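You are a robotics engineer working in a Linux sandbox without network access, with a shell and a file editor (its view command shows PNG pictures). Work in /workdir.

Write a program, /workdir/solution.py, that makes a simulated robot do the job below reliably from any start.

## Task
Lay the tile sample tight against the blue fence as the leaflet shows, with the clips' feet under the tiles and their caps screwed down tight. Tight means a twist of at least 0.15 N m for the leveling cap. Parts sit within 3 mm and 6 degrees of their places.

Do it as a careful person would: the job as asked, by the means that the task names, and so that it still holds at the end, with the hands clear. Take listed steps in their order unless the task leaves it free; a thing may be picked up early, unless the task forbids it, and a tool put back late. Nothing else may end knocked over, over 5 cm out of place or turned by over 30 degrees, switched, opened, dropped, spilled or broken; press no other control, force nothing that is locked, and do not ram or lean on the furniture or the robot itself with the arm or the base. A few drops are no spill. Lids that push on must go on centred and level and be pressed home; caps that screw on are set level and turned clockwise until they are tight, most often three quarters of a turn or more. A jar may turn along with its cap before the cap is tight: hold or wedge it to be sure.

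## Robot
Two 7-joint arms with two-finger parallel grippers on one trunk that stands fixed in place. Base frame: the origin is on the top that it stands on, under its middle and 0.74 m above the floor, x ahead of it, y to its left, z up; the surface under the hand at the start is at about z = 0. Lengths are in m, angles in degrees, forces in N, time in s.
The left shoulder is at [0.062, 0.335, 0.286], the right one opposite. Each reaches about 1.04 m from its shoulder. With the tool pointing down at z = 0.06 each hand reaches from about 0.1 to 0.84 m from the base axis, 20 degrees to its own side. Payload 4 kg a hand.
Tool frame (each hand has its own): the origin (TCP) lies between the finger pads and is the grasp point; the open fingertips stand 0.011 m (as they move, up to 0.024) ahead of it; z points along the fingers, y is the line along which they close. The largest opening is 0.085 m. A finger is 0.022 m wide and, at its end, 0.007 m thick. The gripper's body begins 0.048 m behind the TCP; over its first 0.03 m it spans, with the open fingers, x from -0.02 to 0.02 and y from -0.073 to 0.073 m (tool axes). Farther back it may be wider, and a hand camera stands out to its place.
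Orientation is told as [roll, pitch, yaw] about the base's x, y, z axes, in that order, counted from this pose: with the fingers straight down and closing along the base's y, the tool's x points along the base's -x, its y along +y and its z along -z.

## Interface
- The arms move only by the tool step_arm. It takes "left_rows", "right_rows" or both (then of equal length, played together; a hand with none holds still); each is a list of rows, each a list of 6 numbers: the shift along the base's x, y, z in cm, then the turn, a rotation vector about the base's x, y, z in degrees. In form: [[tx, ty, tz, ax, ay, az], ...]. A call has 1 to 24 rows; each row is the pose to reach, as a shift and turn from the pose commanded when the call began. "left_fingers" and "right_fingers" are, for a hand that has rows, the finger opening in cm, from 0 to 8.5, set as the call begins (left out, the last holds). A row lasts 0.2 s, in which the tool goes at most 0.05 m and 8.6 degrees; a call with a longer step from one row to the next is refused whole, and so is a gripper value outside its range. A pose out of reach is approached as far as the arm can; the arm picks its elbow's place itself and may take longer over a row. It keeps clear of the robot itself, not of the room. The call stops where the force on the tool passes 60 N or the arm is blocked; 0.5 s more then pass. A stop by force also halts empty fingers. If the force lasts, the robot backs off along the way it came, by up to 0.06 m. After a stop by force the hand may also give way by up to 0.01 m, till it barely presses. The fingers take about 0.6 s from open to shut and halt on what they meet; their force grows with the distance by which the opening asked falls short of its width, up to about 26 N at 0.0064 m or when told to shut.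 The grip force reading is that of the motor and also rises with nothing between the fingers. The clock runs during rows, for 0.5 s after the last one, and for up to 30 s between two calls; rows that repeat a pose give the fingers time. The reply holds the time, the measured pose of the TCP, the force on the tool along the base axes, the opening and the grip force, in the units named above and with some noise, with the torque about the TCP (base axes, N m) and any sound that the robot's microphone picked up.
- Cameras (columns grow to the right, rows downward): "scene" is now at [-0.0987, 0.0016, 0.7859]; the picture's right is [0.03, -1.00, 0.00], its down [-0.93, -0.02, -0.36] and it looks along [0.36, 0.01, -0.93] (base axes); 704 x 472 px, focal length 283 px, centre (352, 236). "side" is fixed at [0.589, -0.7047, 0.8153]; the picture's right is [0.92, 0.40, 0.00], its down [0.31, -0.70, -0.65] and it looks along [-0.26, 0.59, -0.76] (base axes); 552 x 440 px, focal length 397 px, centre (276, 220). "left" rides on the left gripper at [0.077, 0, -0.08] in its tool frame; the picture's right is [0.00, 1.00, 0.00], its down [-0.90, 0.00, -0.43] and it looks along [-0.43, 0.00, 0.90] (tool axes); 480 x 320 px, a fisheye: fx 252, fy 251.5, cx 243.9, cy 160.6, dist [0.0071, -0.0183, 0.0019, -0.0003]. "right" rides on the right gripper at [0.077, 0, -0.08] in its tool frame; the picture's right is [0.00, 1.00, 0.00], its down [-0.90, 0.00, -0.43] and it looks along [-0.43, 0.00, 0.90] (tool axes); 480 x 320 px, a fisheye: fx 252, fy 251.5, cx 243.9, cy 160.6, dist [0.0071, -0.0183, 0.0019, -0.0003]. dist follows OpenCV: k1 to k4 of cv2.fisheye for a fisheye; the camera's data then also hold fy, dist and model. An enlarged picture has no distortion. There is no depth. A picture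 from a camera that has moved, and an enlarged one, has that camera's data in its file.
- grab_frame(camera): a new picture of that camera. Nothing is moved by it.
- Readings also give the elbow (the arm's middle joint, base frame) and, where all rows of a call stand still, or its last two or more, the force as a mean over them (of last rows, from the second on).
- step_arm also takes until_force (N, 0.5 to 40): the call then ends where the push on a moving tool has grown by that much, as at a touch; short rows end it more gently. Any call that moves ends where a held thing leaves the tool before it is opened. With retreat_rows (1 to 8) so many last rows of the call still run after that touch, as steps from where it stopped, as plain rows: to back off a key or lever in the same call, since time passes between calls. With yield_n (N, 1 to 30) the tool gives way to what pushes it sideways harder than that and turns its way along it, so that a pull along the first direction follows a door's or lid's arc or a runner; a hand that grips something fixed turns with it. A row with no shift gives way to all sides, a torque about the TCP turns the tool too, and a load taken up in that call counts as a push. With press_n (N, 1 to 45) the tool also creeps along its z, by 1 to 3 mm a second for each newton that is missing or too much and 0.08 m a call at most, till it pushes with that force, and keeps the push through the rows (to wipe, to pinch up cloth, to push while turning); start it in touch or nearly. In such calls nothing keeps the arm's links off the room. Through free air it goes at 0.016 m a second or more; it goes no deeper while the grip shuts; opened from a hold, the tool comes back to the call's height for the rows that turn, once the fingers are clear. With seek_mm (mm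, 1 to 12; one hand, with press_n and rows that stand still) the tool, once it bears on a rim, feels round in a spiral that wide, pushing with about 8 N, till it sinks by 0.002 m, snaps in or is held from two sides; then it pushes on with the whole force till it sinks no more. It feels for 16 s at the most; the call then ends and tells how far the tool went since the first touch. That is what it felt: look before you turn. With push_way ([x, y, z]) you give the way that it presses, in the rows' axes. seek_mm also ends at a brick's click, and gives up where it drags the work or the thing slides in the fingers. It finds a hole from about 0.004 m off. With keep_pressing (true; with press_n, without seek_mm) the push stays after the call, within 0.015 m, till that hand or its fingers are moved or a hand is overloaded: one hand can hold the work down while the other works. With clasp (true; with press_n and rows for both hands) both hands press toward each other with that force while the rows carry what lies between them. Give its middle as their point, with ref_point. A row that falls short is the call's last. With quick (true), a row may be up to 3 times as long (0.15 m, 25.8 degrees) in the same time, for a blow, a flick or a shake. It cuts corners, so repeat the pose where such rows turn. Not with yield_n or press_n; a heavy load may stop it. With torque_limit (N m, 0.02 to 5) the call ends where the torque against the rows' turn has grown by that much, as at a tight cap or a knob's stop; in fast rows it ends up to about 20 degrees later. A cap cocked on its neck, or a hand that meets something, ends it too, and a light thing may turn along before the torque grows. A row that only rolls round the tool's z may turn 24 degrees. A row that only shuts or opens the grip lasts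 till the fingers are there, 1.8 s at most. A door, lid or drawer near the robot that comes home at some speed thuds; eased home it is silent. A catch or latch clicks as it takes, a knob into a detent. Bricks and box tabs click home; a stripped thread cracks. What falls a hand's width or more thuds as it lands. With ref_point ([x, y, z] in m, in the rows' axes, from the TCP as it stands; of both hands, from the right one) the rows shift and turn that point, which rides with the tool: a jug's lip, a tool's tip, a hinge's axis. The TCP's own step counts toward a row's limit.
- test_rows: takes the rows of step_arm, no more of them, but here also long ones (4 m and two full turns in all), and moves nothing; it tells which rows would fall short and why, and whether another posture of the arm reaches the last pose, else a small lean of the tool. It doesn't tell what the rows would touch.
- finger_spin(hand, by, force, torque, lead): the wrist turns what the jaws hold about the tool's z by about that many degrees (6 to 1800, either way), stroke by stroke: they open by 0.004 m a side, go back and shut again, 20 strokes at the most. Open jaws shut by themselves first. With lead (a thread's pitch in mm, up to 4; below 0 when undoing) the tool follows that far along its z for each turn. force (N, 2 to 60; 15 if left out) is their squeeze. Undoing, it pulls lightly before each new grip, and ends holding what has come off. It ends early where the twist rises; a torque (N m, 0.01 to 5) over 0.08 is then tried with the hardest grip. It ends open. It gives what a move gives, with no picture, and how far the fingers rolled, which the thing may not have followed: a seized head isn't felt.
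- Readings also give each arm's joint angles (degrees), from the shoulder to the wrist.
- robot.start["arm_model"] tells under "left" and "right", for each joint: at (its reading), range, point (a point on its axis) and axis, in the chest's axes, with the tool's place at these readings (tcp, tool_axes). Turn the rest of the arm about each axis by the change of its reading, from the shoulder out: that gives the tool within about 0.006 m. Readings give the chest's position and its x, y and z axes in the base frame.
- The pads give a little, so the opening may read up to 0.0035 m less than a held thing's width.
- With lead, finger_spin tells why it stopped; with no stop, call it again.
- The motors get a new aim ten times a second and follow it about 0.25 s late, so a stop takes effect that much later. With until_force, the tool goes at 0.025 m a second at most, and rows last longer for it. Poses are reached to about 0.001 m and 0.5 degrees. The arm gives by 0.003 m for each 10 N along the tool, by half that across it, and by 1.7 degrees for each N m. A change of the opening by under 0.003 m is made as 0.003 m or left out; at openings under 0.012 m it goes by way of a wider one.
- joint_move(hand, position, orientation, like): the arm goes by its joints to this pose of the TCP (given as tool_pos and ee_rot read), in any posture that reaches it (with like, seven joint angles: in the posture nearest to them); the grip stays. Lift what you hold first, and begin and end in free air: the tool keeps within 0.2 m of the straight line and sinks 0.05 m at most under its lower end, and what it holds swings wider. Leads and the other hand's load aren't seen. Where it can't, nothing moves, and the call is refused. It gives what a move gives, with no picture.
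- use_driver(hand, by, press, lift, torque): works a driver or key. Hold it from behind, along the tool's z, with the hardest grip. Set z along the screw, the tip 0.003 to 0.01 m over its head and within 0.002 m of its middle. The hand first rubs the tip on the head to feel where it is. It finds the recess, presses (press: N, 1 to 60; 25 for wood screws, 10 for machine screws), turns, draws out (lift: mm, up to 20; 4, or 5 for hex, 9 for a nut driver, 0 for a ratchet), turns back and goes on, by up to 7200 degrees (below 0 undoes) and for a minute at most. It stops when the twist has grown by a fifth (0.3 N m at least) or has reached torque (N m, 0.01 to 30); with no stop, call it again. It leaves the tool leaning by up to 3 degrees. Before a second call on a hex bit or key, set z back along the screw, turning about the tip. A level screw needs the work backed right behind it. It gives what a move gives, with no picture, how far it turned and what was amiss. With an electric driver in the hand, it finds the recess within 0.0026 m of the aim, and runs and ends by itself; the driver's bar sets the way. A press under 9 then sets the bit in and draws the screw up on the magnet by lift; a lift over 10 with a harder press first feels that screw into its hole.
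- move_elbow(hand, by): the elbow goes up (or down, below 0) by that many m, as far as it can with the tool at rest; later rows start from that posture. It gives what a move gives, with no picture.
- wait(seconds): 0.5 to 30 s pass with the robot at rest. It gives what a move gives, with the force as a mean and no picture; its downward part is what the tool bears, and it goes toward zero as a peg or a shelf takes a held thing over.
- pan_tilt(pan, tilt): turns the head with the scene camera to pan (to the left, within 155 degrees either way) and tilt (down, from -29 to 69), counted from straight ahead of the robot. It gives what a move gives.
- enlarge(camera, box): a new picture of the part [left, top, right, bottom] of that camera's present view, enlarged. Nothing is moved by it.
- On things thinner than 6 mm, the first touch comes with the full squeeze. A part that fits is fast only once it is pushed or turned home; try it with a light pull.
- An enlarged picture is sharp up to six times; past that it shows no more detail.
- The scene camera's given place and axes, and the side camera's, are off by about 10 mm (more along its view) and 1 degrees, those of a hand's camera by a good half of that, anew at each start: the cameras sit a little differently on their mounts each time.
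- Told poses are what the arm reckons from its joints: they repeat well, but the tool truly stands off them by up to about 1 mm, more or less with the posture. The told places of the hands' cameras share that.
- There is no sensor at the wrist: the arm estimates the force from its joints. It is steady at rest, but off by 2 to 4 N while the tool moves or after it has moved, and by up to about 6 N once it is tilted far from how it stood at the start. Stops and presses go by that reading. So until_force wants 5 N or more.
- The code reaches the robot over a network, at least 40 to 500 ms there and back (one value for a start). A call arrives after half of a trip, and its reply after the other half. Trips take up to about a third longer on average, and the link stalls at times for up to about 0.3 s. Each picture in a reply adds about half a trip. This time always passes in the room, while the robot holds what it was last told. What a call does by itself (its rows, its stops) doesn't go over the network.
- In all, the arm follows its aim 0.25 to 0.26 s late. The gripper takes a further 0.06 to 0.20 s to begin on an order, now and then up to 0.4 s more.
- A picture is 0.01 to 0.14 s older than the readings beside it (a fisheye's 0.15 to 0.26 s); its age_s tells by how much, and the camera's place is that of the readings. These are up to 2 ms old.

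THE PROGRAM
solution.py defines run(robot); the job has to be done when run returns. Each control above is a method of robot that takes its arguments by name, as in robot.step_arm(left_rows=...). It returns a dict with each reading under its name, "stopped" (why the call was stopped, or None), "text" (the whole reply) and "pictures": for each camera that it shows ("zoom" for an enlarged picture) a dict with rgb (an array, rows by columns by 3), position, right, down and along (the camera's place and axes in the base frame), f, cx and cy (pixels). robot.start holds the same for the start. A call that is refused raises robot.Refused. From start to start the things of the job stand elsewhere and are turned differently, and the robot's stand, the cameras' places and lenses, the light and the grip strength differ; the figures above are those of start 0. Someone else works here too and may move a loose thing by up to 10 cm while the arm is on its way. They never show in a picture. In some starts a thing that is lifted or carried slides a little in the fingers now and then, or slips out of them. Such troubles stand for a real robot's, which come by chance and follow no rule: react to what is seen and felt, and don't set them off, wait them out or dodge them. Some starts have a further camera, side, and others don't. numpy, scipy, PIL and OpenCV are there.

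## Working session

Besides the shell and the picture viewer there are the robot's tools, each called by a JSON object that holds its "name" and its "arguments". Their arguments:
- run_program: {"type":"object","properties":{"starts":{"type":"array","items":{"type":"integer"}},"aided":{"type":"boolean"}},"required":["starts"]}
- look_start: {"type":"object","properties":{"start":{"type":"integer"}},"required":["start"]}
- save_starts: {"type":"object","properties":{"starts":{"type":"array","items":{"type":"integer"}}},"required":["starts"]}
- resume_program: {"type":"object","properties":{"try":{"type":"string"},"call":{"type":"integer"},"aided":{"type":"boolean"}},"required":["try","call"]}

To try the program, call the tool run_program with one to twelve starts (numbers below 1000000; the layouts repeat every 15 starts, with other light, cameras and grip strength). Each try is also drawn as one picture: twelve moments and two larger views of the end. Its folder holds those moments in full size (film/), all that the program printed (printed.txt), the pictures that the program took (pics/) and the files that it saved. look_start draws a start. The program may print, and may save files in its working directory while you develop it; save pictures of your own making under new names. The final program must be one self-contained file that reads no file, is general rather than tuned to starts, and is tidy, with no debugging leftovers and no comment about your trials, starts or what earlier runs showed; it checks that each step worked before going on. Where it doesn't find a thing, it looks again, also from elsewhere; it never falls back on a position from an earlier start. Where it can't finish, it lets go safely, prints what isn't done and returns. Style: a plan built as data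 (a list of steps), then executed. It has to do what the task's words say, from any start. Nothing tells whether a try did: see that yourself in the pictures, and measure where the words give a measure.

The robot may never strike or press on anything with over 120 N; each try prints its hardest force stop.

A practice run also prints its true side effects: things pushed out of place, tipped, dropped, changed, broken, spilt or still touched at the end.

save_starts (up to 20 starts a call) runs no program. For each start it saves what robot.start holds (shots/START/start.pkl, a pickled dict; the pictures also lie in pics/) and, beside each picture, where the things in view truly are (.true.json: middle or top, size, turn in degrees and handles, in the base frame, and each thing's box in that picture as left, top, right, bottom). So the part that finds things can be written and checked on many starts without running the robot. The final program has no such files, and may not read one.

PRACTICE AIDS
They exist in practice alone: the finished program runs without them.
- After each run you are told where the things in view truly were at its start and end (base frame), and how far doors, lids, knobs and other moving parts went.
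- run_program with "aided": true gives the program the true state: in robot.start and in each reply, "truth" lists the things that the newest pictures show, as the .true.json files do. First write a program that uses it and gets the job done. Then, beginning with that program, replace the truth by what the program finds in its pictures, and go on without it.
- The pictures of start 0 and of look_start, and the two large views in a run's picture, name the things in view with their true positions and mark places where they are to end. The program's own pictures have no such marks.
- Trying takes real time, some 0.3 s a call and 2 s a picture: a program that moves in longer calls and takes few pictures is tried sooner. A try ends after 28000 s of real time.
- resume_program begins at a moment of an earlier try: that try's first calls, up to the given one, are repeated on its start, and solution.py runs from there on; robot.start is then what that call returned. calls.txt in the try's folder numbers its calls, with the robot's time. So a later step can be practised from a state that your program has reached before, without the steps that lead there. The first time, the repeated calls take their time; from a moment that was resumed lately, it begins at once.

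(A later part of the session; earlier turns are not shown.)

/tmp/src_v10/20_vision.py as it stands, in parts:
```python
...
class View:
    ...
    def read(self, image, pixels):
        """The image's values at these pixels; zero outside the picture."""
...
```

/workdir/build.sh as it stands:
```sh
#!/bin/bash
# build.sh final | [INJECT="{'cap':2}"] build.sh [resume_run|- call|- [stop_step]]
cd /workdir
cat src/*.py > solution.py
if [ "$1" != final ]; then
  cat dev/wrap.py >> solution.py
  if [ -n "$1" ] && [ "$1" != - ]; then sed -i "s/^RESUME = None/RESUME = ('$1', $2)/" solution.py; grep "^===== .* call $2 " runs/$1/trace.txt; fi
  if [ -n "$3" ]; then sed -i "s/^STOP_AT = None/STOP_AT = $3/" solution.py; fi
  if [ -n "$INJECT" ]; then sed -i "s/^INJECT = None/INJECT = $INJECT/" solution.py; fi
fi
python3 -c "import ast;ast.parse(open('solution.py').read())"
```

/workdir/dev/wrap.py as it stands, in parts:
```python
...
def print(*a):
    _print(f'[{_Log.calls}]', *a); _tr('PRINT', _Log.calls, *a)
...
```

```bash
cd /workdir; for r in runs/06[34]_start*; do echo $r; awk '/===== step 18/{f=1} f' $r/trace.txt | grep -E "^   laid" | tail -1 | python3 -c "
import sys,re
s=sys.stdin.read(); L=eval(s[s.index('['):s.index('] loose')+1]); print('   ',[(k,v[:2],a) for k,v,a in L if k in('gr','cr')][2:], [a for k,v,a in L if k=='cl'])"; done; awk '/===== step 18/{f=1} f' runs/064_start408/trace.txt | cut -c1-250 | head -60
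```

```text
runs/063_start400
    [('cr', [0.1, 0.2], -0.1), ('gr', [0.7, 0.8], 0.3), ('gr', [1.0, 0.1], 0.0)] [-0.3, -0.0, 0.8, 0.2]
runs/063_start401
    [('cr', [-0.2, 0.0], -0.2), ('gr', [0.3, 0.6], -0.2), ('gr', [0.6, 0.0], 0.1)] [0.0, 0.1, 0.1, -0.4]
runs/063_start402
    [('cr', [0.2, 0.2], 0.4), ('gr', [1.2, 1.0], 0.1), ('gr', [0.4, 0.5], 0.3)] [-0.2, 0.0, -0.2, 0.2]
runs/063_start403
    [('cr', [0.3, 0.4], 0.1), ('gr', [0.9, 0.7], 0.5), ('gr', [0.9, 0.4], 0.3)] [-0.2, -0.4, -0.1, 0.2]
runs/063_start404
    [('cr', [-0.4, -0.2], 0.1), ('gr', [1.0, 0.0], 0.0), ('gr', [0.4, -0.2], -0.5)] [-0.1, -0.1, 0.1, -0.7]
runs/063_start405
    [('cr', [-0.0, 0.6], -0.1), ('gr', [0.9, 0.1], -0.3), ('gr', [0.7, -0.4], -0.4)] [-1.1, -0.5, -0.4, 0.2]
runs/064_start406
    [('cr', [0.0, -0.3], -0.0), ('gr', [1.1, -0.1], 0.1), ('gr', [0.7, -0.6], -0.4)] [-0.3, -0.0, -0.3, -0.4]
runs/064_start407
    [('cr', [-0.0, -0.7], 0.1), ('gr', [0.6, -0.0], 0.3), ('gr', [0.4, -0.5], 0.2)] [-0.6, -0.3, 0.1, 0.2]
runs/064_start408
    [('cr', [-0.7, 0.0], 0.1), ('gr', [0.8, 0.7], 0.1), ('gr', [0.6, 0.2], -0.2)] [-0.4, 0.4, 0.4, -0.3]
runs/064_start409
    [('cr', [0.2, -0.6], 0.1), ('gr', [0.7, 0.1], -0.0), ('gr', [1.1, -0.6], -0.0)] [-0.2, -0.1, 0.3, 0.0]
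runs/064_start410
    [('cr', [-0.1, 0.2], -0.1), ('gr', [0.4, 0.4], 0.4), ('gr', [0.6, -0.1], 0.3)] [0.0, 0.1, -0.1, -0.4]
runs/064_start411
    [('cr', [0.5, 0.4], 0.1), ('gr', [1.3, 1.1], 0.2), ('gr', [1.2, 0.6], -0.1)] [-0.2, -0.2, -0.4, -0.2]
===== step 18 check the sample and clear the hands call 867 t 1661 real 1880
868 1664s L finish>true_up>inspect_tiles>view_point>travel>route>mend_posture 0 {'hand': 'left', 'by': 0.2} [0.284, -0.3132, 0.0948] [-0.1, 0.0, 135.3] F [0.3, -1.3, -1.0] Tz -0.01 g 0.0375 q [76, 63, 17, 40, -16, 78, -20]  
870 1666s L finish>true_up>inspect_tiles>view_point>travel>follow 8 {'left_fingers': 7.0} [0.2801, -0.2494, 0.1502] [0.2, 0.2, -179.7] F [-1.5, -1.0, -0.6] Tz 0.05 g 0.0708 q [80, 51, 26, 60, -21, 74, -58]  
871 grab_frame finish>true_up>inspect_tiles>picture {'camera': 'left'}
    fit green tile agree 1.00 sight 0.86 moved [0.6, -0.6, 0.0] [0.0, 0.0, 0.1] err [0.4, -0.6, 0.5] yaw 0.1 tilt 0.0/0
    fit green tile agree 1.00 sight 0.86 moved [0.4, -0.7, 0.0] [0.0, 0.0, -0.0] err [0.5, -0.1, 0.5] yaw 0.0 tilt 0.0/0
    fit cream tile agree 1.00 sight 0.67 moved [1.2, -0.7, 0.0] [0.0, 0.0, -0.1] err [1.0, 0.2, 0.5] yaw 0.0 tilt 0.0/0
    fit green tile agree 1.00 sight 0.86 moved [0.4, -0.5, 0.0] [0.0, 0.0, -0.0] err [0.4, -0.7, 0.5] yaw 0.0 tilt 0.0/0
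    fit green tile agree 1.00 sight 0.86 moved [-0.2, -0.9, 0.0] [0.0, 0.0, -0.4] err [0.3, -0.3, 0.5] yaw -0.2 tilt 0.0/0
873 1670s L finish>true_up>seat>push>shove>travel>follow 8 {'left_fingers': 7.0} [0.2153, -0.1874, 0.0459] [0.0, -0.1, -179.8] F [-0.7, -1.5, -0.7] Tz 0.17 g 0.0708 q [87, 49, 24, 86, -24, 50, -55]  
874 1671s L finish>true_up>seat>push>shove>lower>bear 3 {'until_force': 6.0} [0.2157, -0.1876, 0.0353] [-0.1, -0.1, -179.8] F [-0.4, -1.1, -0.3] Tz 0.11 g 0.0708 q [87, 50, 24, 86, -24, 49, -55]  
875 1673s L finish>true_up>seat>push>shove>bear 7 {'until_force': 38} [0.2217, -0.1879, 0.035] [-0.2, -1.1, 179.8] F [-18.8, 2.7, 3.8] Tz 0.11 g 0.0711 q [85, 50, 23, 85, -24, 50, -53]  
876 1675s L finish>true_up>seat>push>shove>bear 4  [0.2184, -0.1879, 0.0358] [0.0, -0.1, -179.8] F [-1.2, -0.9, -0.3] Tz -0.09 g 0.0708 q [86, 50, 23, 86, -24, 49, -55]  
878 1679s L finish>true_up>seat>push>shove>travel>follow 13 {'left_fingers': 7.0} [0.2147, -0.3119, 0.0467] [0.0, -0.1, -179.8] F [-1.6, -0.7, -0.2] Tz 0.06 g 0.0708 q [85, 63, 24, 52, -24, 69, -65]  
879 1680s L finish>true_up>seat>push>shove>lower>bear 3 {'until_force': 6.0} [0.2148, -0.3123, 0.0347] [-0.1, -0.1, -179.8] F [-1.0, 0.0, -0.7] Tz 0.06 g 0.0708 q [85, 64, 24, 52, -24, 68, -65]  
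880 1682s L finish>true_up>seat>push>shove>bear 7 {'until_force': 38} [0.2217, -0.3131, 0.0341] [-0.3, -1.1, 179.8] F [-17.7, 3.3, 1.7] Tz 0.33 g 0.0711 q [84, 65, 24, 50, -24, 69, -64]  
881 1684s L finish>true_up>seat>push>shove>bear 4  [0.2184, -0.3126, 0.0339] [-0.1, 0.0, 179.9] F [-0.5, -0.8, -1.1] Tz 0.05 g 0.0708 q [85, 64, 24, 52, -23, 68, -65]  
883 1687s L finish>true_up>seat>inspect_tiles>view_point>travel>follow 8 {'left_fingers': 7.0} [0.2814, -0.2496, 0.15] [-0.1, 0.0, 179.9] F [-1.0, -1.1, -1.0] Tz 0.0 g 0.0708 q [80, 51, 26, 59, -21, 74, -57]  
884 grab_frame finish>true_up>seat>inspect_tiles>picture {'camera': 'left'}
    fit green tile agree 1.00 sight 0.86 moved [0.2, -0.2, 0.0] [0.0, 0.0, -0.1] err [0.6, -0.8, 0.5] yaw 0.0 tilt 0.0/0
    fit green tile agree 1.00 sight 0.86 moved [0.1, -0.1, 0.0] [0.0, 0.0, 0.1] err [0.6, -0.2, 0.5] yaw 0.1 tilt 0.0/0
    fit cream tile agree 1.00 sight 0.67 moved [0.3, -0.1, 0.0] [0.0, 0.0, 0.1] err [0.3, 0.1, 0.5] yaw 0.1 tilt 0.0/0
    fit green tile agree 1.00 sight 0.86 moved [-0.8, -0.4, 0.0] [0.0, 0.0, 0.1] err [0.8, -1.1, 0.5] yaw 0.1 tilt 0.0/0
    fit green tile agree 1.00 sight 0.86 moved [-0.6, -0.3, 0.0] [0.0, 0.0, -0.2] err [1.1, -0.6, 0.5] yaw -0.2 tilt 0.0/0
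886 1694s L finish>park>follow 24  [0.4741, 0.5352, 0.3161] [0.0, -0.3, -66.1] F [-0.8, -0.3, 0.1] Tz 0.05 g 0.0708 q [10, 29, 61, 80, -25, 86, -64]  
887 1696s L finish>park>follow 4  [0.3975, 0.6132, 0.34] [-0.1, -0.1, -50.0] F [-1.3, -1.1, -0.8] Tz 0.14 g 0.0708 q [1, 26, 66, 80, -24, 88, -67]  
888 1699s L finish>park>mend_posture 0 {'hand': 'left', 'by': 0.2} [0.3974, 0.6133, 0.3395] [-0.1, -0.1, -49.9] F [-0.9, 0.5, -0.7] Tz 0.06 g 0.0708 q [-25, 18, 22, 80, -7, 84, -84]  
   laid [('gr', [-1.0, 0.4, 0.0], 0.0), ('gr', [-0.9, -0.2, 0.0], 0.1), ('cl', [-0.5, -0.1, 0.0], -0.4), ('cl', [-0.6, 0.4, 0.0], 0.4), ('cr', [-0.7, 0.0, 0.0], 0.1), ('cl', [0.3, 0.2, 0.0], 0.4), ('cl', [0.2, 0.4, 0.0], -0.3), ('gr', [0.8, 0.7, 0.0]
PRINT 888 The sample is laid and its caps are tight.
```

```bash
cd /workdir && ./build.sh final && python3 /tmp/lint.py && cp solution.py /tmp/solution_v10.py && md5sum solution.py && grep -c "development wrapper" solution.py
```

```text
unused ['_']
long [] 2502
dace7f89e7364ea22778173aebd3927c  solution.py
0
```

{"name": "run_program", "arguments": {"starts": [502,503,504,505,506,507,508,509]}}

```text
start 502: the program ran to its end; ended at 1231 s after 767 calls; force stops 0; side effects: none; picture: runs/065_start502/film.png
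truly, at the start (base frame, m): short green floor tile middle [0.191, 0.423, 0.005], turned -151.0 degrees; short green floor tile middle [0.174, 0.581, 0.005], turned -151.0 degrees; short green floor tile middle [0.343, 0.401, 0.005], turned -89.0 degrees; short green floor tile middle [0.295, 0.572, 0.005], turned -101.0 degrees; long cream floor tile middle [0.501, 0.53, 0.005], turned 109.0 degrees; leveling clip middle [0.141, -0.085, 0.023], turned 15.0 degrees; leveling clip middle [0.13, -0.187, 0.023], turned 95.0 degrees; leveling clip middle [0.31, -0.273, 0.023], turned 146.0 degrees; leveling clip middle [0.246, -0.156, 0.023], turned 94.0 degrees; leveling cap middle [0.192, -0.088, 0.014], turned -90.0 degrees; leveling cap middle [0.373, -0.112, 0.014], turned -2.0 degrees; leveling cap middle [0.326, -0.198, 0.014], turned -54.0 degrees; leveling cap middle [0.239, -0.397, 0.014], turned -96.0 degrees; tile leaflet middle [0.569, 0.131, 0.133], turned -75.0 degrees
truly, at the end (base frame, m): short green floor tile middle [0.258, 0.088, 0.02], turned 89.0 degrees; short green floor tile middle [0.257, 0.213, 0.02], turned 90.0 degrees; short green floor tile middle [0.363, 0.088, 0.02], turned 90.0 degrees; short green floor tile middle [0.363, 0.213, 0.02], turned -90.0 degrees; long cream floor tile middle [0.31, 0.15, 0.02], turned 90.0 degrees; leveling clip middle [0.337, 0.213, 0.036], turned 87.0 degrees; leveling clip middle [0.284, 0.213, 0.036], turned 87.0 degrees; leveling clip middle [0.284, 0.087, 0.036], turned -93.0 degrees; leveling clip middle [0.337, 0.087, 0.036], turned 88.0 degrees; leveling cap middle [0.337, 0.213, 0.039], turned -3.0 degrees; leveling cap middle [0.337, 0.087, 0.039], turned 164.0 degrees; leveling cap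 middle [0.284, 0.213, 0.039], turned 154.0 degrees; leveling cap middle [0.284, 0.087, 0.039], turned 106.0 degrees
Cap 1 is down and holds a twist of 0.28 N m.
Cap 2 is down and holds a twist of 0.27 N m.
Cap 3 is down and holds a twist of 0.32 N m.
Cap 4 is down and holds a twist of 0.26 N m.
The sample is laid and its caps are tight.

start 503: the program ran to its end; ended at 1506 s after 807 calls; force stops 0; side effects: none; picture: runs/065_start503/film.png
truly, at the start (base frame, m): short green floor tile middle [0.187, 0.371, 0.005], turned 6.0 degrees; short green floor tile middle [0.144, 0.498, 0.005], turned 173.0 degrees; short green floor tile middle [0.316, 0.391, 0.005], turned -94.0 degrees; short green floor tile middle [0.315, 0.637, 0.005], turned 20.0 degrees; long cream floor tile middle [0.407, 0.444, 0.005], turned -100.0 degrees; leveling clip middle [0.32, -0.082, 0.023], turned 111.0 degrees; leveling clip middle [0.124, -0.147, 0.023], turned 88.0 degrees; leveling clip middle [0.291, -0.167, 0.023], turned -95.0 degrees; leveling clip middle [0.186, -0.306, 0.023], turned -40.0 degrees; leveling cap middle [0.395, -0.056, 0.014], turned 145.0 degrees; leveling cap middle [0.47, -0.132, 0.014], turned -72.0 degrees; leveling cap middle [0.388, -0.204, 0.014], turned -141.0 degrees; leveling cap middle [0.369, -0.383, 0.014], turned 151.0 degrees; tile leaflet middle [0.605, 0.239, 0.133], turned -86.0 degrees
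truly, at the end (base frame, m): short green floor tile middle [0.258, 0.213, 0.02], turned -90.0 degrees; short green floor tile middle [0.258, 0.088, 0.02], turned 90.0 degrees; short green floor tile middle [0.363, 0.088, 0.02], turned 90.0 degrees; short green floor tile middle [0.363, 0.213, 0.02], turned 90.0 degrees; long cream floor tile middle [0.311, 0.15, 0.02], turned 90.0 degrees; leveling clip middle [0.337, 0.213, 0.036], turned 89.0 degrees; leveling clip middle [0.337, 0.087, 0.036], turned 90.0 degrees; leveling clip middle [0.284, 0.213, 0.036], turned -93.0 degrees; leveling clip middle [0.284, 0.088, 0.036], turned -93.0 degrees; leveling cap middle [0.337, 0.213, 0.039], turned -156.0 degrees; leveling cap middle [0.337, 0.087, 0.039], turned 93.0 degrees; leveling cap middle [0.284, 0.088, 0.039], turned 62.0 degrees; leveling cap middle [0.284, 0.213, 0.039], turned 26.0 degrees
Setback in "lay green tile 2 of the first row": the green tile is no longer where it was.
Cap 1 is down and holds a twist of 0.39 N m.
Cap 2 is down and holds a twist of 0.25 N m.
Cap 3 is down and holds a twist of 0.30 N m.
Cap 4 is down and holds a twist of 0.34 N m.
The sample is laid and its caps are tight.

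start 504: the program ran to its end; ended at 1689 s after 964 calls; force stops 0; side effects: none; picture: runs/065_start504/film.png
truly, at the start (base frame, m): short green floor tile middle [0.213, 0.308, 0.005], turned 60.0 degrees; short green floor tile middle [0.127, 0.454, 0.005], turned 161.0 degrees; short green floor tile middle [0.314, 0.296, 0.005], turned -89.0 degrees; short green floor tile middle [0.266, 0.484, 0.005], turned -74.0 degrees; long cream floor tile middle [0.45, 0.415, 0.005], turned -63.0 degrees; leveling clip middle [0.196, -0.152, 0.023], turned 94.0 degrees; leveling clip middle [0.065, -0.204, 0.023], turned 27.0 degrees; leveling clip middle [0.125, -0.152, 0.023], turned -176.0 degrees; leveling clip middle [0.16, -0.331, 0.023], turned 44.0 degrees; leveling cap middle [0.363, -0.208, 0.014], turned -60.0 degrees; leveling cap middle [0.254, -0.193, 0.014], turned 168.0 degrees; leveling cap middle [0.375, -0.332, 0.014], turned 30.0 degrees; leveling cap middle [0.433, -0.425, 0.014], turned -165.0 degrees; tile leaflet middle [0.57, -0.031, 0.133], turned -77.0 degrees
truly, at the end (base frame, m): short green floor tile middle [0.258, 0.113, 0.02], turned 90.0 degrees; short green floor tile middle [0.259, -0.013, 0.02], turned 90.0 degrees; short green floor tile middle [0.363, -0.012, 0.02], turned 90.0 degrees; short green floor tile middle [0.363, 0.113, 0.02], turned 90.0 degrees; long cream floor tile middle [0.311, 0.05, 0.02], turned 90.0 degrees; leveling clip middle [0.337, 0.113, 0.036], turned 89.0 degrees; leveling clip middle [0.284, 0.113, 0.036], turned -91.0 degrees; leveling clip middle [0.337, -0.011, 0.036], turned -90.0 degrees; leveling clip middle [0.285, -0.013, 0.036], turned -92.0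 degrees; leveling cap middle [0.284, 0.113, 0.039], turned 157.0 degrees; leveling cap middle [0.337, 0.113, 0.039], turned -122.0 degrees; leveling cap middle [0.285, -0.013, 0.039], turned -108.0 degrees; leveling cap middle [0.337, -0.011, 0.039], turned 67.0 degrees
Setback in "lay green tile 1 of the first row": the green tile is no longer where it was.
Cap 1 is down and holds a twist of 0.39 N m.
Cap 2 is down and holds a twist of 0.33 N m.
Cap 3 is down and holds a twist of 0.34 N m.
Cap 4 is down and holds a twist of 0.33 N m.
The sample is laid and its caps are tight.

start 505: the program ran to its end; ended at 1414 s after 826 calls; force stops 0; side effects: none; picture: runs/065_start505/film.png
truly, at the start (base frame, m): short green floor tile middle [0.359, 0.449, 0.005], turned -170.0 degrees; short green floor tile middle [0.529, 0.578, 0.005], turned 101.0 degrees; short green floor tile middle [0.511, 0.395, 0.005], turned 50.0 degrees; short green floor tile middle [0.665, 0.477, 0.005], turned -101.0 degrees; long cream floor tile middle [0.667, 0.311, 0.005], turned 49.0 degrees; leveling clip middle [0.104, 0.15, 0.023], turned -67.0 degrees; leveling clip middle [0.171, 0.064, 0.023], turned -161.0 degrees; leveling clip middle [0.084, 0.044, 0.023], turned 36.0 degrees; leveling clip middle [0.037, -0.118, 0.023], turned 42.0 degrees; leveling cap middle [0.293, -0.001, 0.014], turned -162.0 degrees; leveling cap middle [0.268, -0.102, 0.014], turned 161.0 degrees; leveling cap middle [0.195, -0.126, 0.014], turned -143.0 degrees; leveling cap middle [0.112, -0.263, 0.014], turned 33.0 degrees; tile leaflet middle [0.575, -0.061, 0.133], turned -145.0 degrees
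truly, at the end (base frame, m): short green floor tile middle [0.314, 0.162, 0.02], turned -135.0 degrees; short green floor tile middle [0.478, 0.176, 0.02], turned -135.0 degrees; short green floor tile middle [0.389, 0.087, 0.02], turned 45.0 degrees; short green floor tile middle [0.403, 0.25, 0.02], turned -135.0 degrees; long cream floor tile middle [0.396, 0.169, 0.02], turned 45.0 degrees; leveling clip middle [0.422, 0.232, 0.036], turned 43.0 degrees; leveling clip middle [0.459, 0.194, 0.036], turned -135.0 degrees; leveling clip middle [0.334, 0.144, 0.036], turned 43.0 degrees; leveling clip middle [0.37, 0.106, 0.036], turned 43.0 degrees; leveling cap middle [0.459, 0.194, 0.039], turned -10.0 degrees; leveling cap middle [0.37, 0.106, 0.039], turned -9.0 degrees; leveling cap middle [0.422, 0.232, 0.039], turned 77.0 degrees; leveling cap middle [0.334, 0.144, 0.039], turned 101.0 degrees; shirt leaflet middle [0.609, -0.819, 0.133], turned 135.0 degrees
Cap 1 is down and holds a twist of 0.31 N m.
Cap 2 is down and holds a twist of 0.26 N m.
Cap 3 is down and holds a twist of 0.30 N m.
Cap 4 is down and holds a twist of 0.32 N m.
The sample is laid and its caps are tight.

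start 506: the program ran to its end; ended at 1443 s after 828 calls; force stops 0; side effects: none; picture: runs/065_start506/film.png
truly, at the start (base frame, m): short green floor tile middle [0.085, 0.153, 0.005], turned -5.0 degrees; short green floor tile middle [0.201, 0.476, 0.005], turned -52.0 degrees; short green floor tile middle [0.255, 0.307, 0.005], turned -78.0 degrees; short green floor tile middle [0.335, 0.467, 0.005], turned -82.0 degrees; long cream floor tile middle [0.419, 0.427, 0.005], turned -88.0 degrees; leveling clip middle [0.111, -0.164, 0.023], turned 31.0 degrees; leveling clip middle [0.216, -0.23, 0.023], turned 42.0 degrees; leveling clip middle [0.329, -0.303, 0.023], turned -147.0 degrees; leveling clip middle [0.319, -0.387, 0.023], turned -51.0 degrees; leveling cap middle [0.441, -0.117, 0.014], turned -157.0 degrees; leveling cap middle [0.354, -0.244, 0.014], turned -97.0 degrees; leveling cap middle [0.497, -0.208, 0.014], turned -126.0 degrees; leveling cap middle [0.451, -0.414, 0.014], turned -165.0 degrees; tile leaflet middle [0.612, 0.105, 0.133], turned -96.0 degrees
truly, at the end (base frame, m): short green floor tile middle [0.363, -0.013, 0.02], turned 90.0 degrees; short green floor tile middle [0.258, -0.014, 0.02], turned 90.0 degrees; short green floor tile middle [0.258, 0.112, 0.02], turned -90.0 degrees; short green floor tile middle [0.363, 0.112, 0.02], turned 90.0 degrees; long cream floor tile middle [0.311, 0.05, 0.02], turned 90.0 degrees; leveling clip middle [0.284, 0.112, 0.036], turned -93.0 degrees; leveling clip middle [0.284, -0.013, 0.036], turned 87.0 degrees; leveling clip middle [0.337, 0.113, 0.036], turned -91.0 degrees; leveling clip middle [0.337, -0.012, 0.036], turned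 89.0 degrees; leveling cap middle [0.337, 0.113, 0.039], turned -114.0 degrees; leveling cap middle [0.284, -0.013, 0.039], turned 104.0 degrees; leveling cap middle [0.284, 0.112, 0.039], turned 81.0 degrees; leveling cap middle [0.337, -0.012, 0.039], turned 49.0 degrees
Cap 1 is down and holds a twist of 0.30 N m.
Cap 2 is down and holds a twist of 0.41 N m.
Cap 3 is down and holds a twist of 0.27 N m.
Cap 4 is down and holds a twist of 0.29 N m.
The sample is laid and its caps are tight.

start 507: the program ran to its end; ended at 1465 s after 837 calls; force stops 0; side effects: none; picture: runs/065_start507/film.png
truly, at the start (base frame, m): short green floor tile middle [0.209, 0.285, 0.005], turned 142.0 degrees; short green floor tile middle [0.102, 0.5, 0.005], turned 46.0 degrees; short green floor tile middle [0.321, 0.305, 0.005], turned -86.0 degrees; short green floor tile middle [0.251, 0.479, 0.005], turned -102.0 degrees; long cream floor tile middle [0.457, 0.412, 0.005], turned -84.0 degrees; leveling clip middle [0.213, -0.147, 0.023], turned -82.0 degrees; leveling clip middle [0.138, -0.226, 0.023], turned 65.0 degrees; leveling clip middle [0.158, -0.325, 0.023], turned -53.0 degrees; leveling clip middle [0.117, -0.451, 0.023], turned -102.0 degrees; leveling cap middle [0.343, -0.219, 0.014], turned 53.0 degrees; leveling cap middle [0.409, -0.279, 0.014], turned -111.0 degrees; leveling cap middle [0.31, -0.335, 0.014], turned -50.0 degrees; leveling cap middle [0.475, -0.34, 0.014], turned -18.0 degrees; tile leaflet middle [0.59, 0.052, 0.133], turned -96.0 degrees
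truly, at the end (base frame, m): short green floor tile middle [0.257, 0.112, 0.02], turned -90.0 degrees; short green floor tile middle [0.258, -0.013, 0.02], turned -90.0 degrees; short green floor tile middle [0.363, -0.013, 0.02], turned 90.0 degrees; short green floor tile middle [0.363, 0.112, 0.02], turned 90.0 degrees; long cream floor tile middle [0.311, 0.05, 0.02], turned 90.0 degrees; leveling clip middle [0.337, 0.112, 0.036], turned -91.0 degrees; leveling clip middle [0.337, -0.013, 0.036], turned 88.0 degrees; leveling clip middle [0.284, 0.113, 0.036], turned -93.0 degrees; leveling clip middle [0.284, -0.013, 0.036], turned 87.0 degrees; leveling cap middle [0.337, 0.112, 0.039], turned 115.0 degrees; leveling cap middle [0.284, 0.113, 0.039], turned 107.0 degrees; leveling cap middle [0.284, -0.013, 0.039], turned 157.0 degrees; leveling cap middle [0.337, -0.013, 0.039], turned 170.0 degrees
Cap 1 is down and holds a twist of 0.29 N m.
Cap 2 is down and holds a twist of 0.34 N m.
Cap 3 is down and holds a twist of 0.27 N m.
Cap 4 is down and holds a twist of 0.26 N m.
The sample is laid and its caps are tight.

start 508: the program ran to its end; ended at 1534 s after 960 calls; force stops 0; side effects: none; picture: runs/065_start508/film.png
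truly, at the start (base frame, m): short green floor tile middle [0.46, 0.461, 0.005], turned -159.0 degrees; short green floor tile middle [0.549, 0.615, 0.005], turned 57.0 degrees; short green floor tile middle [0.593, 0.339, 0.005], turned -137.0 degrees; short green floor tile middle [0.685, 0.571, 0.005], turned 80.0 degrees; long cream floor tile middle [0.671, 0.304, 0.005], turned -133.0 degrees; leveling clip middle [0.158, -0.008, 0.023], turned 162.0 degrees; leveling clip middle [0.023, 0.168, 0.023], turned -65.0 degrees; leveling clip middle [0.135, -0.13, 0.023], turned 10.0 degrees; leveling clip middle [-0.066, -0.086, 0.023], turned 127.0 degrees; leveling cap middle [0.171, 0.107, 0.014], turned -27.0 degrees; leveling cap middle [0.257, 0.028, 0.014], turned -50.0 degrees; leveling cap middle [0.278, -0.108, 0.014], turned -16.0 degrees; leveling cap middle [0.181, -0.261, 0.014], turned -3.0 degrees; tile leaflet middle [0.575, -0.021, 0.133], turned -130.0 degrees
truly, at the end (base frame, m): short green floor tile middle [0.39, 0.088, 0.02], turned -135.0 degrees; short green floor tile middle [0.403, 0.251, 0.02], turned 45.0 degrees; short green floor tile middle [0.315, 0.162, 0.02], turned -135.0 degrees; short green floor tile middle [0.478, 0.176, 0.02], turned 45.0 degrees; long cream floor tile middle [0.396, 0.169, 0.02], turned -135.0 degrees; leveling clip middle [0.459, 0.195, 0.036], turned -136.0 degrees; leveling clip middle [0.334, 0.143, 0.036], turned 43.0 degrees; leveling clip middle [0.372, 0.107, 0.036], turned 45.0 degrees; leveling clip middle [0.422, 0.232, 0.036], turned -137.0 degrees; leveling cap middle [0.422, 0.232, 0.039], turned 173.0 degrees; leveling cap middle [0.459, 0.195, 0.039], turned 62.0 degrees;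 leveling cap middle [0.372, 0.107, 0.039], turned 164.0 degrees; leveling cap middle [0.334, 0.143, 0.039], turned 123.0 degrees; shirt leaflet middle [0.609, -0.819, 0.133], turned 135.0 degrees
Cap 1 is down and holds a twist of 0.34 N m.
Cap 2 is down and holds a twist of 0.27 N m.
Cap 3 is down and holds a twist of 0.30 N m.
Cap 4 is down and holds a twist of 0.29 N m.
The sample is laid and its caps are tight.

start 509: the program ran to its end; ended at 1351 s after 874 calls; force stops 0; side effects: none; picture: runs/065_start509/film.png
truly, at the start (base frame, m): short green floor tile middle [0.091, 0.242, 0.005], turned -175.0 degrees; short green floor tile middle [0.127, 0.479, 0.005], turned 87.0 degrees; short green floor tile middle [0.281, 0.404, 0.005], turned -97.0 degrees; short green floor tile middle [0.303, 0.607, 0.005], turned -92.0 degrees; long cream floor tile middle [0.411, 0.474, 0.005], turned -89.0 degrees; leveling clip middle [0.253, -0.066, 0.023], turned 17.0 degrees; leveling clip middle [0.143, -0.058, 0.023], turned 140.0 degrees; leveling clip middle [0.24, -0.154, 0.023], turned -26.0 degrees; leveling clip middle [0.234, -0.346, 0.023], turned 7.0 degrees; leveling cap middle [0.326, -0.045, 0.014], turned -15.0 degrees; leveling cap middle [0.469, -0.139, 0.014], turned 92.0 degrees; leveling cap middle [0.341, -0.228, 0.014], turned 4.0 degrees; leveling cap middle [0.405, -0.306, 0.014], turned -114.0 degrees; tile leaflet middle [0.576, 0.184, 0.133], turned -94.0 degrees
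truly, at the end (base frame, m): short green floor tile middle [0.258, 0.088, 0.02], turned -90.0 degrees; short green floor tile middle [0.257, 0.213, 0.02], turned -90.0 degrees; short green floor tile middle [0.363, 0.087, 0.02], turned 90.0 degrees; short green floor tile middle [0.363, 0.213, 0.02], turned 90.0 degrees; long cream floor tile middle [0.311, 0.15, 0.02], turned 90.0 degrees; leveling clip middle [0.337, 0.212, 0.036], turned 89.0 degrees; leveling clip middle [0.337, 0.087, 0.036], turned -91.0 degrees; leveling clip middle [0.284, 0.213, 0.036], turned -93.0 degrees; leveling clip middle [0.285, 0.087, 0.036], turned 87.0 degrees; leveling cap middle [0.337, 0.212, 0.039], turned 164.0 degrees; leveling cap middle [0.337, 0.087, 0.039], turned -88.0 degrees; leveling cap middle [0.285, 0.087, 0.039], turned -134.0 degrees; leveling cap middle [0.284, 0.213, 0.039], turned 88.0 degrees
Setback in "put on cap 3 and run it down": the cap is no longer where it was.
Cap 1 is down and holds a twist of 0.28 N m.
Cap 2 is down and holds a twist of 0.42 N m.
Cap 3 is down and holds a twist of 0.30 N m.
Cap 4 is down and holds a twist of 0.34 N m.
The sample is laid and its caps are tight.
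```

```bash
cd /workdir && md5sum solution.py /tmp/solution_v10.py && wc -l solution.py && ls runs | tail -5
```

```text
dace7f89e7364ea22778173aebd3927c  solution.py
dace7f89e7364ea22778173aebd3927c  /tmp/solution_v10.py
2501 solution.py
065_start505
065_start506
065_start507
065_start508
065_start509
```

{"name": "run_program", "arguments": {"starts": [510,511,512,513,514,515,516], "aided": false}}

```text
start 510: the program ran to its end; ended at 1418 s after 800 calls; force stops 0; side effects: none; picture: runs/066_start510/film.png
truly, at the start (base frame, m): short green floor tile middle [0.076, 0.124, 0.005], turned -131.0 degrees; short green floor tile middle [0.235, 0.364, 0.005], turned -106.0 degrees; short green floor tile middle [0.362, 0.198, 0.005], turned -61.0 degrees; short green floor tile middle [0.378, 0.373, 0.005], turned -70.0 degrees; long cream floor tile middle [0.493, 0.304, 0.005], turned -97.0 degrees; leveling clip middle [0.07, -0.129, 0.023], turned 156.0 degrees; leveling clip middle [0.216, -0.241, 0.023], turned -148.0 degrees; leveling clip middle [0.333, -0.413, 0.023], turned -95.0 degrees; leveling clip middle [0.337, -0.501, 0.023], turned -113.0 degrees; leveling cap middle [0.331, -0.273, 0.014], turned -64.0 degrees; leveling cap middle [0.25, -0.322, 0.014], turned 96.0 degrees; leveling cap middle [0.358, -0.362, 0.014], turned -165.0 degrees; leveling cap middle [0.433, -0.493, 0.014], turned 101.0 degrees; tile leaflet middle [0.561, -0.084, 0.133], turned -86.0 degrees
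truly, at the end (base frame, m): short green floor tile middle [0.258, 0.012, 0.02], turned -90.0 degrees; short green floor tile middle [0.258, -0.112, 0.02], turned 90.0 degrees; short green floor tile middle [0.363, -0.113, 0.02], turned -90.0 degrees; short green floor tile middle [0.363, 0.012, 0.02], turned 90.0 degrees; long cream floor tile middle [0.311, -0.05, 0.02], turned 90.0 degrees; leveling clip middle [0.337, 0.013, 0.036], turned -91.0 degrees; leveling clip middle [0.284, 0.012, 0.036], turned -92.0 degrees; leveling clip middle [0.284, -0.113, 0.036], turned -93.0 degrees; leveling clip middle [0.337, -0.113, 0.036], turned -91.0 degrees; leveling cap middle [0.284, 0.012, 0.039], turned 140.0 degrees; leveling cap middle [0.284, -0.113, 0.039], turned 119.0 degrees; leveling cap middle [0.337, -0.113, 0.039], turned 41.0 degrees; leveling cap middle [0.337, 0.013, 0.039], turned -66.0 degrees
Cap 1 is down and holds a twist of 0.39 N m.
Cap 2 is down and holds a twist of 0.26 N m.
Cap 3 is down and holds a twist of 0.28 N m.
Cap 4 is down and holds a twist of 0.31 N m.
The sample is laid and its caps are tight.

start 511: the program ran to its end; ended at 1299 s after 841 calls; force stops 0; side effects: none; picture: runs/066_start511/film.png
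truly, at the start (base frame, m): short green floor tile middle [0.161, 0.369, 0.005], turned -107.0 degrees; short green floor tile middle [0.168, 0.567, 0.005], turned -8.0 degrees; short green floor tile middle [0.287, 0.42, 0.005], turned -143.0 degrees; short green floor tile middle [0.331, 0.593, 0.005], turned -83.0 degrees; long cream floor tile middle [0.417, 0.481, 0.005], turned -94.0 degrees; leveling clip middle [0.179, -0.042, 0.023], turned 144.0 degrees; leveling clip middle [0.079, -0.011, 0.023], turned -159.0 degrees; leveling clip middle [0.269, -0.192, 0.023], turned 0.0 degrees; leveling clip middle [0.151, -0.266, 0.023], turned -96.0 degrees; leveling cap middle [0.325, -0.054, 0.014], turned 151.0 degrees; leveling cap middle [0.256, -0.139, 0.014], turned 88.0 degrees; leveling cap middle [0.36, -0.209, 0.014], turned 51.0 degrees; leveling cap middle [0.433, -0.138, 0.014], turned 73.0 degrees; tile leaflet middle [0.588, 0.123, 0.133], turned -84.0 degrees
truly, at the end (base frame, m): short green floor tile middle [0.257, 0.088, 0.02], turned 90.0 degrees; short green floor tile middle [0.258, 0.213, 0.02], turned -90.0 degrees; short green floor tile middle [0.363, 0.088, 0.02], turned 90.0 degrees; short green floor tile middle [0.363, 0.213, 0.02], turned 90.0 degrees; long cream floor tile middle [0.311, 0.15, 0.02], turned -90.0 degrees; leveling clip middle [0.337, 0.212, 0.036], turned 89.0 degrees; leveling clip middle [0.284, 0.088, 0.036], turned -93.0 degrees; leveling clip middle [0.337, 0.087, 0.036], turned 90.0 degrees; leveling clip middle [0.284, 0.212, 0.036], turned -93.0 degrees; leveling cap middle [0.337, 0.212, 0.039], turned -120.0 degrees; leveling cap middle [0.284, 0.088, 0.039], turned -84.0 degrees; leveling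 cap middle [0.284, 0.212, 0.039], turned -94.0 degrees; leveling cap middle [0.337, 0.087, 0.039], turned -125.0 degrees
Cap 1 is down and holds a twist of 0.28 N m.
Cap 2 is down and holds a twist of 0.38 N m.
Cap 3 is down and holds a twist of 0.43 N m.
Cap 4 is down and holds a twist of 0.28 N m.
The sample is laid and its caps are tight.

start 512: the program ran to its end; ended at 1356 s after 817 calls; force stops 0; side effects: none; picture: runs/066_start512/film.png
truly, at the start (base frame, m): short green floor tile middle [0.457, 0.493, 0.005], turned 106.0 degrees; short green floor tile middle [0.612, 0.577, 0.005], turned -66.0 degrees; short green floor tile middle [0.577, 0.4, 0.005], turned -144.0 degrees; short green floor tile middle [0.825, 0.489, 0.005], turned 122.0 degrees; long cream floor tile middle [0.764, 0.276, 0.005], turned 95.0 degrees; leveling clip middle [0.14, 0.218, 0.023], turned -94.0 degrees; leveling clip middle [0.169, 0.012, 0.023], turned -14.0 degrees; leveling clip middle [0.103, -0.029, 0.023], turned 123.0 degrees; leveling clip middle [0.053, -0.131, 0.023], turned -76.0 degrees; leveling cap middle [0.251, -0.051, 0.014], turned -11.0 degrees; leveling cap middle [0.291, -0.19, 0.014], turned 159.0 degrees; leveling cap middle [0.189, -0.124, 0.014], turned 115.0 degrees; leveling cap middle [0.166, -0.272, 0.014], turned -32.0 degrees; tile leaflet middle [0.568, -0.004, 0.133], turned -140.0 degrees
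truly, at the end (base frame, m): short green floor tile middle [0.478, 0.176, 0.02], turned -135.0 degrees; short green floor tile middle [0.403, 0.251, 0.02], turned 45.0 degrees; short green floor tile middle [0.39, 0.088, 0.02], turned -135.0 degrees; short green floor tile middle [0.315, 0.163, 0.02], turned 45.0 degrees; long cream floor tile middle [0.396, 0.169, 0.02], turned -135.0 degrees; leveling clip middle [0.422, 0.232, 0.036], turned 43.0 degrees; leveling clip middle [0.46, 0.195, 0.036], turned 45.0 degrees; leveling clip middle [0.334, 0.144, 0.036], turned -135.0 degrees; leveling clip middle [0.371, 0.107, 0.036], turned 43.0 degrees; leveling cap middle [0.46, 0.195, 0.039], turned 111.0 degrees; leveling cap middle [0.422, 0.232, 0.039], turned 25.0 degrees; leveling cap middle [0.371, 0.107, 0.039], turned -56.0 degrees; leveling cap middle [0.334, 0.144, 0.039], turned 104.0 degrees; shirt leaflet middle [0.609, -0.819, 0.133], turned 135.0 degrees
Cap 1 is down and holds a twist of 0.28 N m.
Cap 2 is down and holds a twist of 0.29 N m.
Cap 3 is down and holds a twist of 0.31 N m.
Cap 4 is down and holds a twist of 0.29 N m.
The sample is laid and its caps are tight.

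start 513: the program ran to its end; ended at 1648 s after 937 calls; force stops 0; side effects: none; picture: runs/066_start513/film.png
truly, at the start (base frame, m): short green floor tile middle [0.13, -0.006, 0.005], turned 152.0 degrees; short green floor tile middle [0.049, 0.174, 0.005], turned -135.0 degrees; short green floor tile middle [0.305, -0.021, 0.005], turned -86.0 degrees; short green floor tile middle [0.198, 0.134, 0.005], turned -84.0 degrees; long cream floor tile middle [0.42, 0.069, 0.005], turned -92.0 degrees; leveling clip middle [0.173, -0.45, 0.023], turned -94.0 degrees; leveling clip middle [0.191, -0.545, 0.023], turned -35.0 degrees; leveling clip middle [0.111, -0.615, 0.023], turned -162.0 degrees; leveling clip middle [0.342, -0.75, 0.023], turned 63.0 degrees; leveling cap middle [0.338, -0.471, 0.014], turned -35.0 degrees; leveling cap middle [0.276, -0.492, 0.014], turned -104.0 degrees; leveling cap middle [0.383, -0.566, 0.014], turned 149.0 degrees; leveling cap middle [0.406, -0.709, 0.014], turned 36.0 degrees; tile leaflet middle [0.59, -0.281, 0.133], turned -96.0 degrees
truly, at the end (base frame, m): short green floor tile middle [0.363, -0.312, 0.02], turned -90.0 degrees; short green floor tile middle [0.258, -0.314, 0.02], turned 90.0 degrees; short green floor tile middle [0.363, -0.187, 0.02], turned 90.0 degrees; short green floor tile middle [0.258, -0.188, 0.02], turned -90.0 degrees; long cream floor tile middle [0.311, -0.25, 0.02], turned 90.0 degrees; leveling clip middle [0.284, -0.188, 0.036], turned -93.0 degrees; leveling clip middle [0.337, -0.313, 0.036], turned 89.0 degrees; leveling clip middle [0.337, -0.188, 0.036], turned -90.0 degrees; leveling clip middle [0.284, -0.313, 0.036], turned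 87.0 degrees; leveling cap middle [0.337, -0.313, 0.039], turned 139.0 degrees; leveling cap middle [0.284, -0.313, 0.039], turned -20.0 degrees; leveling cap middle [0.284, -0.188, 0.039], turned 10.0 degrees; leveling cap middle [0.337, -0.188, 0.039], turned -114.0 degrees
Cap 1 is down and holds a twist of 0.28 N m.
Cap 2 is down and holds a twist of 0.40 N m.
Cap 3 is down and holds a twist of 0.30 N m.
Cap 4 is down and holds a twist of 0.31 N m.
The sample is laid and its caps are tight.

start 514: the program ran to its end; ended at 1489 s after 915 calls; force stops 0; side effects: none; picture: runs/066_start514/film.png
truly, at the start (base frame, m): short green floor tile middle [0.184, 0.232, 0.005], turned 62.0 degrees; short green floor tile middle [0.205, 0.374, 0.005], turned 9.0 degrees; short green floor tile middle [0.346, 0.187, 0.005], turned -116.0 degrees; short green floor tile middle [0.349, 0.38, 0.005], turned -83.0 degrees; long cream floor tile middle [0.493, 0.334, 0.005], turned 78.0 degrees; leveling clip middle [0.275, -0.267, 0.023], turned 59.0 degrees; leveling clip middle [0.273, -0.364, 0.023], turned -101.0 degrees; leveling clip middle [0.172, -0.409, 0.023], turned -115.0 degrees; leveling clip middle [0.303, -0.487, 0.023], turned 123.0 degrees; leveling cap middle [0.361, -0.277, 0.014], turned -35.0 degrees; leveling cap middle [0.162, -0.276, 0.014], turned 1.0 degrees; leveling cap middle [0.477, -0.39, 0.014], turned -144.0 degrees; leveling cap middle [0.358, -0.388, 0.014], turned 29.0 degrees; tile leaflet middle [0.557, -0.097, 0.133], turned -102.0 degrees
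truly, at the end (base frame, m): short green floor tile middle [0.258, 0.012, 0.02], turned 89.0 degrees; short green floor tile middle [0.259, -0.113, 0.02], turned -91.0 degrees; short green floor tile middle [0.363, 0.013, 0.02], turned 90.0 degrees; short green floor tile middle [0.363, -0.112, 0.02], turned 90.0 degrees; long cream floor tile middle [0.311, -0.05, 0.02], turned -90.0 degrees; leveling clip middle [0.285, 0.012, 0.036], turned 88.0 degrees; leveling clip middle [0.337, -0.113, 0.036], turned -91.0 degrees; leveling clip middle [0.285, -0.113, 0.036], turned -91.0 degrees; leveling clip middle [0.337, 0.012, 0.036], turned -90.0 degrees; leveling cap middle [0.337, -0.113, 0.039], turned 168.0 degrees; leveling cap middle [0.285, -0.113, 0.039], turned 31.0 degrees; leveling cap middle [0.337, 0.012, 0.039], turned 66.0 degrees; leveling cap middle [0.285, 0.012, 0.039], turned -126.0 degrees
Setback in "lay the cream tile": the cream tile is no longer where it was.
Setback in "lay green tile 1 of the last row": the green tile slipped out of the fingers.
Setback in "lay green tile 2 of the last row": the green tile slipped out of the fingers.
Cap 1 is down and holds a twist of 0.31 N m.
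Cap 2 is down and holds a twist of 0.26 N m.
Cap 3 is down and holds a twist of 0.32 N m.
Cap 4 is down and holds a twist of 0.29 N m.
The sample is laid and its caps are tight.

start 515: the program ran to its end; ended at 1385 s after 885 calls; force stops 0; side effects: none; picture: runs/066_start515/film.png
truly, at the start (base frame, m): short green floor tile middle [0.205, 0.286, 0.005], turned -173.0 degrees; short green floor tile middle [0.125, 0.446, 0.005], turned 4.0 degrees; short green floor tile middle [0.326, 0.28, 0.005], turned -98.0 degrees; short green floor tile middle [0.273, 0.465, 0.005], turned -104.0 degrees; long cream floor tile middle [0.482, 0.453, 0.005], turned 124.0 degrees; leveling clip middle [0.123, -0.045, 0.023], turned 91.0 degrees; leveling clip middle [0.191, -0.203, 0.023], turned 94.0 degrees; leveling clip middle [0.162, -0.325, 0.023], turned -128.0 degrees; leveling clip middle [0.327, -0.315, 0.023], turned 177.0 degrees; leveling cap middle [0.271, -0.182, 0.014], turned 66.0 degrees; leveling cap middle [0.347, -0.175, 0.014], turned -32.0 degrees; leveling cap middle [0.465, -0.246, 0.014], turned -63.0 degrees; leveling cap middle [0.397, -0.38, 0.014], turned 18.0 degrees; tile leaflet middle [0.572, 0.092, 0.133], turned -77.0 degrees
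truly, at the end (base frame, m): short green floor tile middle [0.257, 0.113, 0.02], turned 90.0 degrees; short green floor tile middle [0.258, -0.013, 0.02], turned -90.0 degrees; short green floor tile middle [0.363, -0.012, 0.02], turned -90.0 degrees; short green floor tile middle [0.363, 0.113, 0.02], turned 90.0 degrees; long cream floor tile middle [0.311, 0.05, 0.02], turned 90.0 degrees; leveling clip middle [0.337, 0.113, 0.036], turned 89.0 degrees; leveling clip middle [0.337, -0.012, 0.036], turned -90.0 degrees; leveling clip middle [0.284, -0.012, 0.036], turned -93.0 degrees; leveling clip middle [0.284, 0.113, 0.036], turned -92.0 degrees; leveling cap middle [0.284, -0.012, 0.039], turned -105.0 degrees; leveling cap middle [0.337, 0.113, 0.039], turned 24.0 degrees; leveling cap middle [0.284, 0.113, 0.039], turned 142.0 degrees; leveling cap middle [0.337, -0.012, 0.039], turned -132.0 degrees
Setback in "lay green tile 2 of the last row": the green tile lies askew in the hand.
Cap 1 is down and holds a twist of 0.30 N m.
Cap 2 is down and holds a twist of 0.31 N m.
Cap 3 is down and holds a twist of 0.26 N m.
Cap 4 is down and holds a twist of 0.26 N m.
The sample is laid and its caps are tight.

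start 516: the program ran to its end; ended at 1400 s after 854 calls; force stops 0; side effects: none; picture: runs/066_start516/film.png
truly, at the start (base frame, m): short green floor tile middle [0.309, 0.423, 0.005], turned 91.0 degrees; short green floor tile middle [0.485, 0.527, 0.005], turned -137.0 degrees; short green floor tile middle [0.615, 0.372, 0.005], turned -113.0 degrees; short green floor tile middle [0.672, 0.612, 0.005], turned 121.0 degrees; long cream floor tile middle [0.75, 0.343, 0.005], turned 37.0 degrees; leveling clip middle [0.179, 0.072, 0.023], turned -55.0 degrees; leveling clip middle [0.054, 0.076, 0.023], turned 109.0 degrees; leveling clip middle [0.103, -0.156, 0.023], turned -82.0 degrees; leveling clip middle [0.086, -0.084, 0.023], turned 139.0 degrees; leveling cap middle [0.298, -0.012, 0.014], turned -173.0 degrees; leveling cap middle [0.277, -0.165, 0.014], turned -141.0 degrees; leveling cap middle [0.266, -0.082, 0.014], turned -75.0 degrees; leveling cap middle [0.023, -0.224, 0.014], turned 27.0 degrees; tile leaflet middle [0.603, -0.053, 0.133], turned -141.0 degrees
truly, at the end (base frame, m): short green floor tile middle [0.315, 0.162, 0.02], turned 45.0 degrees; short green floor tile middle [0.389, 0.088, 0.02], turned -135.0 degrees; short green floor tile middle [0.403, 0.251, 0.02], turned 45.0 degrees; short green floor tile middle [0.478, 0.176, 0.02], turned -135.0 degrees; long cream floor tile middle [0.396, 0.169, 0.02], turned 45.0 degrees; leveling clip middle [0.459, 0.195, 0.036], turned -136.0 degrees; leveling clip middle [0.334, 0.144, 0.036], turned -138.0 degrees; leveling clip middle [0.371, 0.107, 0.036], turned 44.0 degrees; leveling clip middle [0.422, 0.232, 0.036], turned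 -137.0 degrees; leveling cap middle [0.459, 0.195, 0.039], turned -33.0 degrees; leveling cap middle [0.422, 0.232, 0.039], turned 85.0 degrees; leveling cap middle [0.371, 0.107, 0.039], turned 95.0 degrees; leveling cap middle [0.334, 0.144, 0.039], turned -29.0 degrees; shirt leaflet middle [0.609, -0.819, 0.133], turned 135.0 degrees
Cap 1 is down and holds a twist of 0.26 N m.
Cap 2 is down and holds a twist of 0.26 N m.
Cap 3 is down and holds a twist of 0.30 N m.
Cap 4 is down and holds a twist of 0.35 N m.
The sample is laid and its caps are tight.
```

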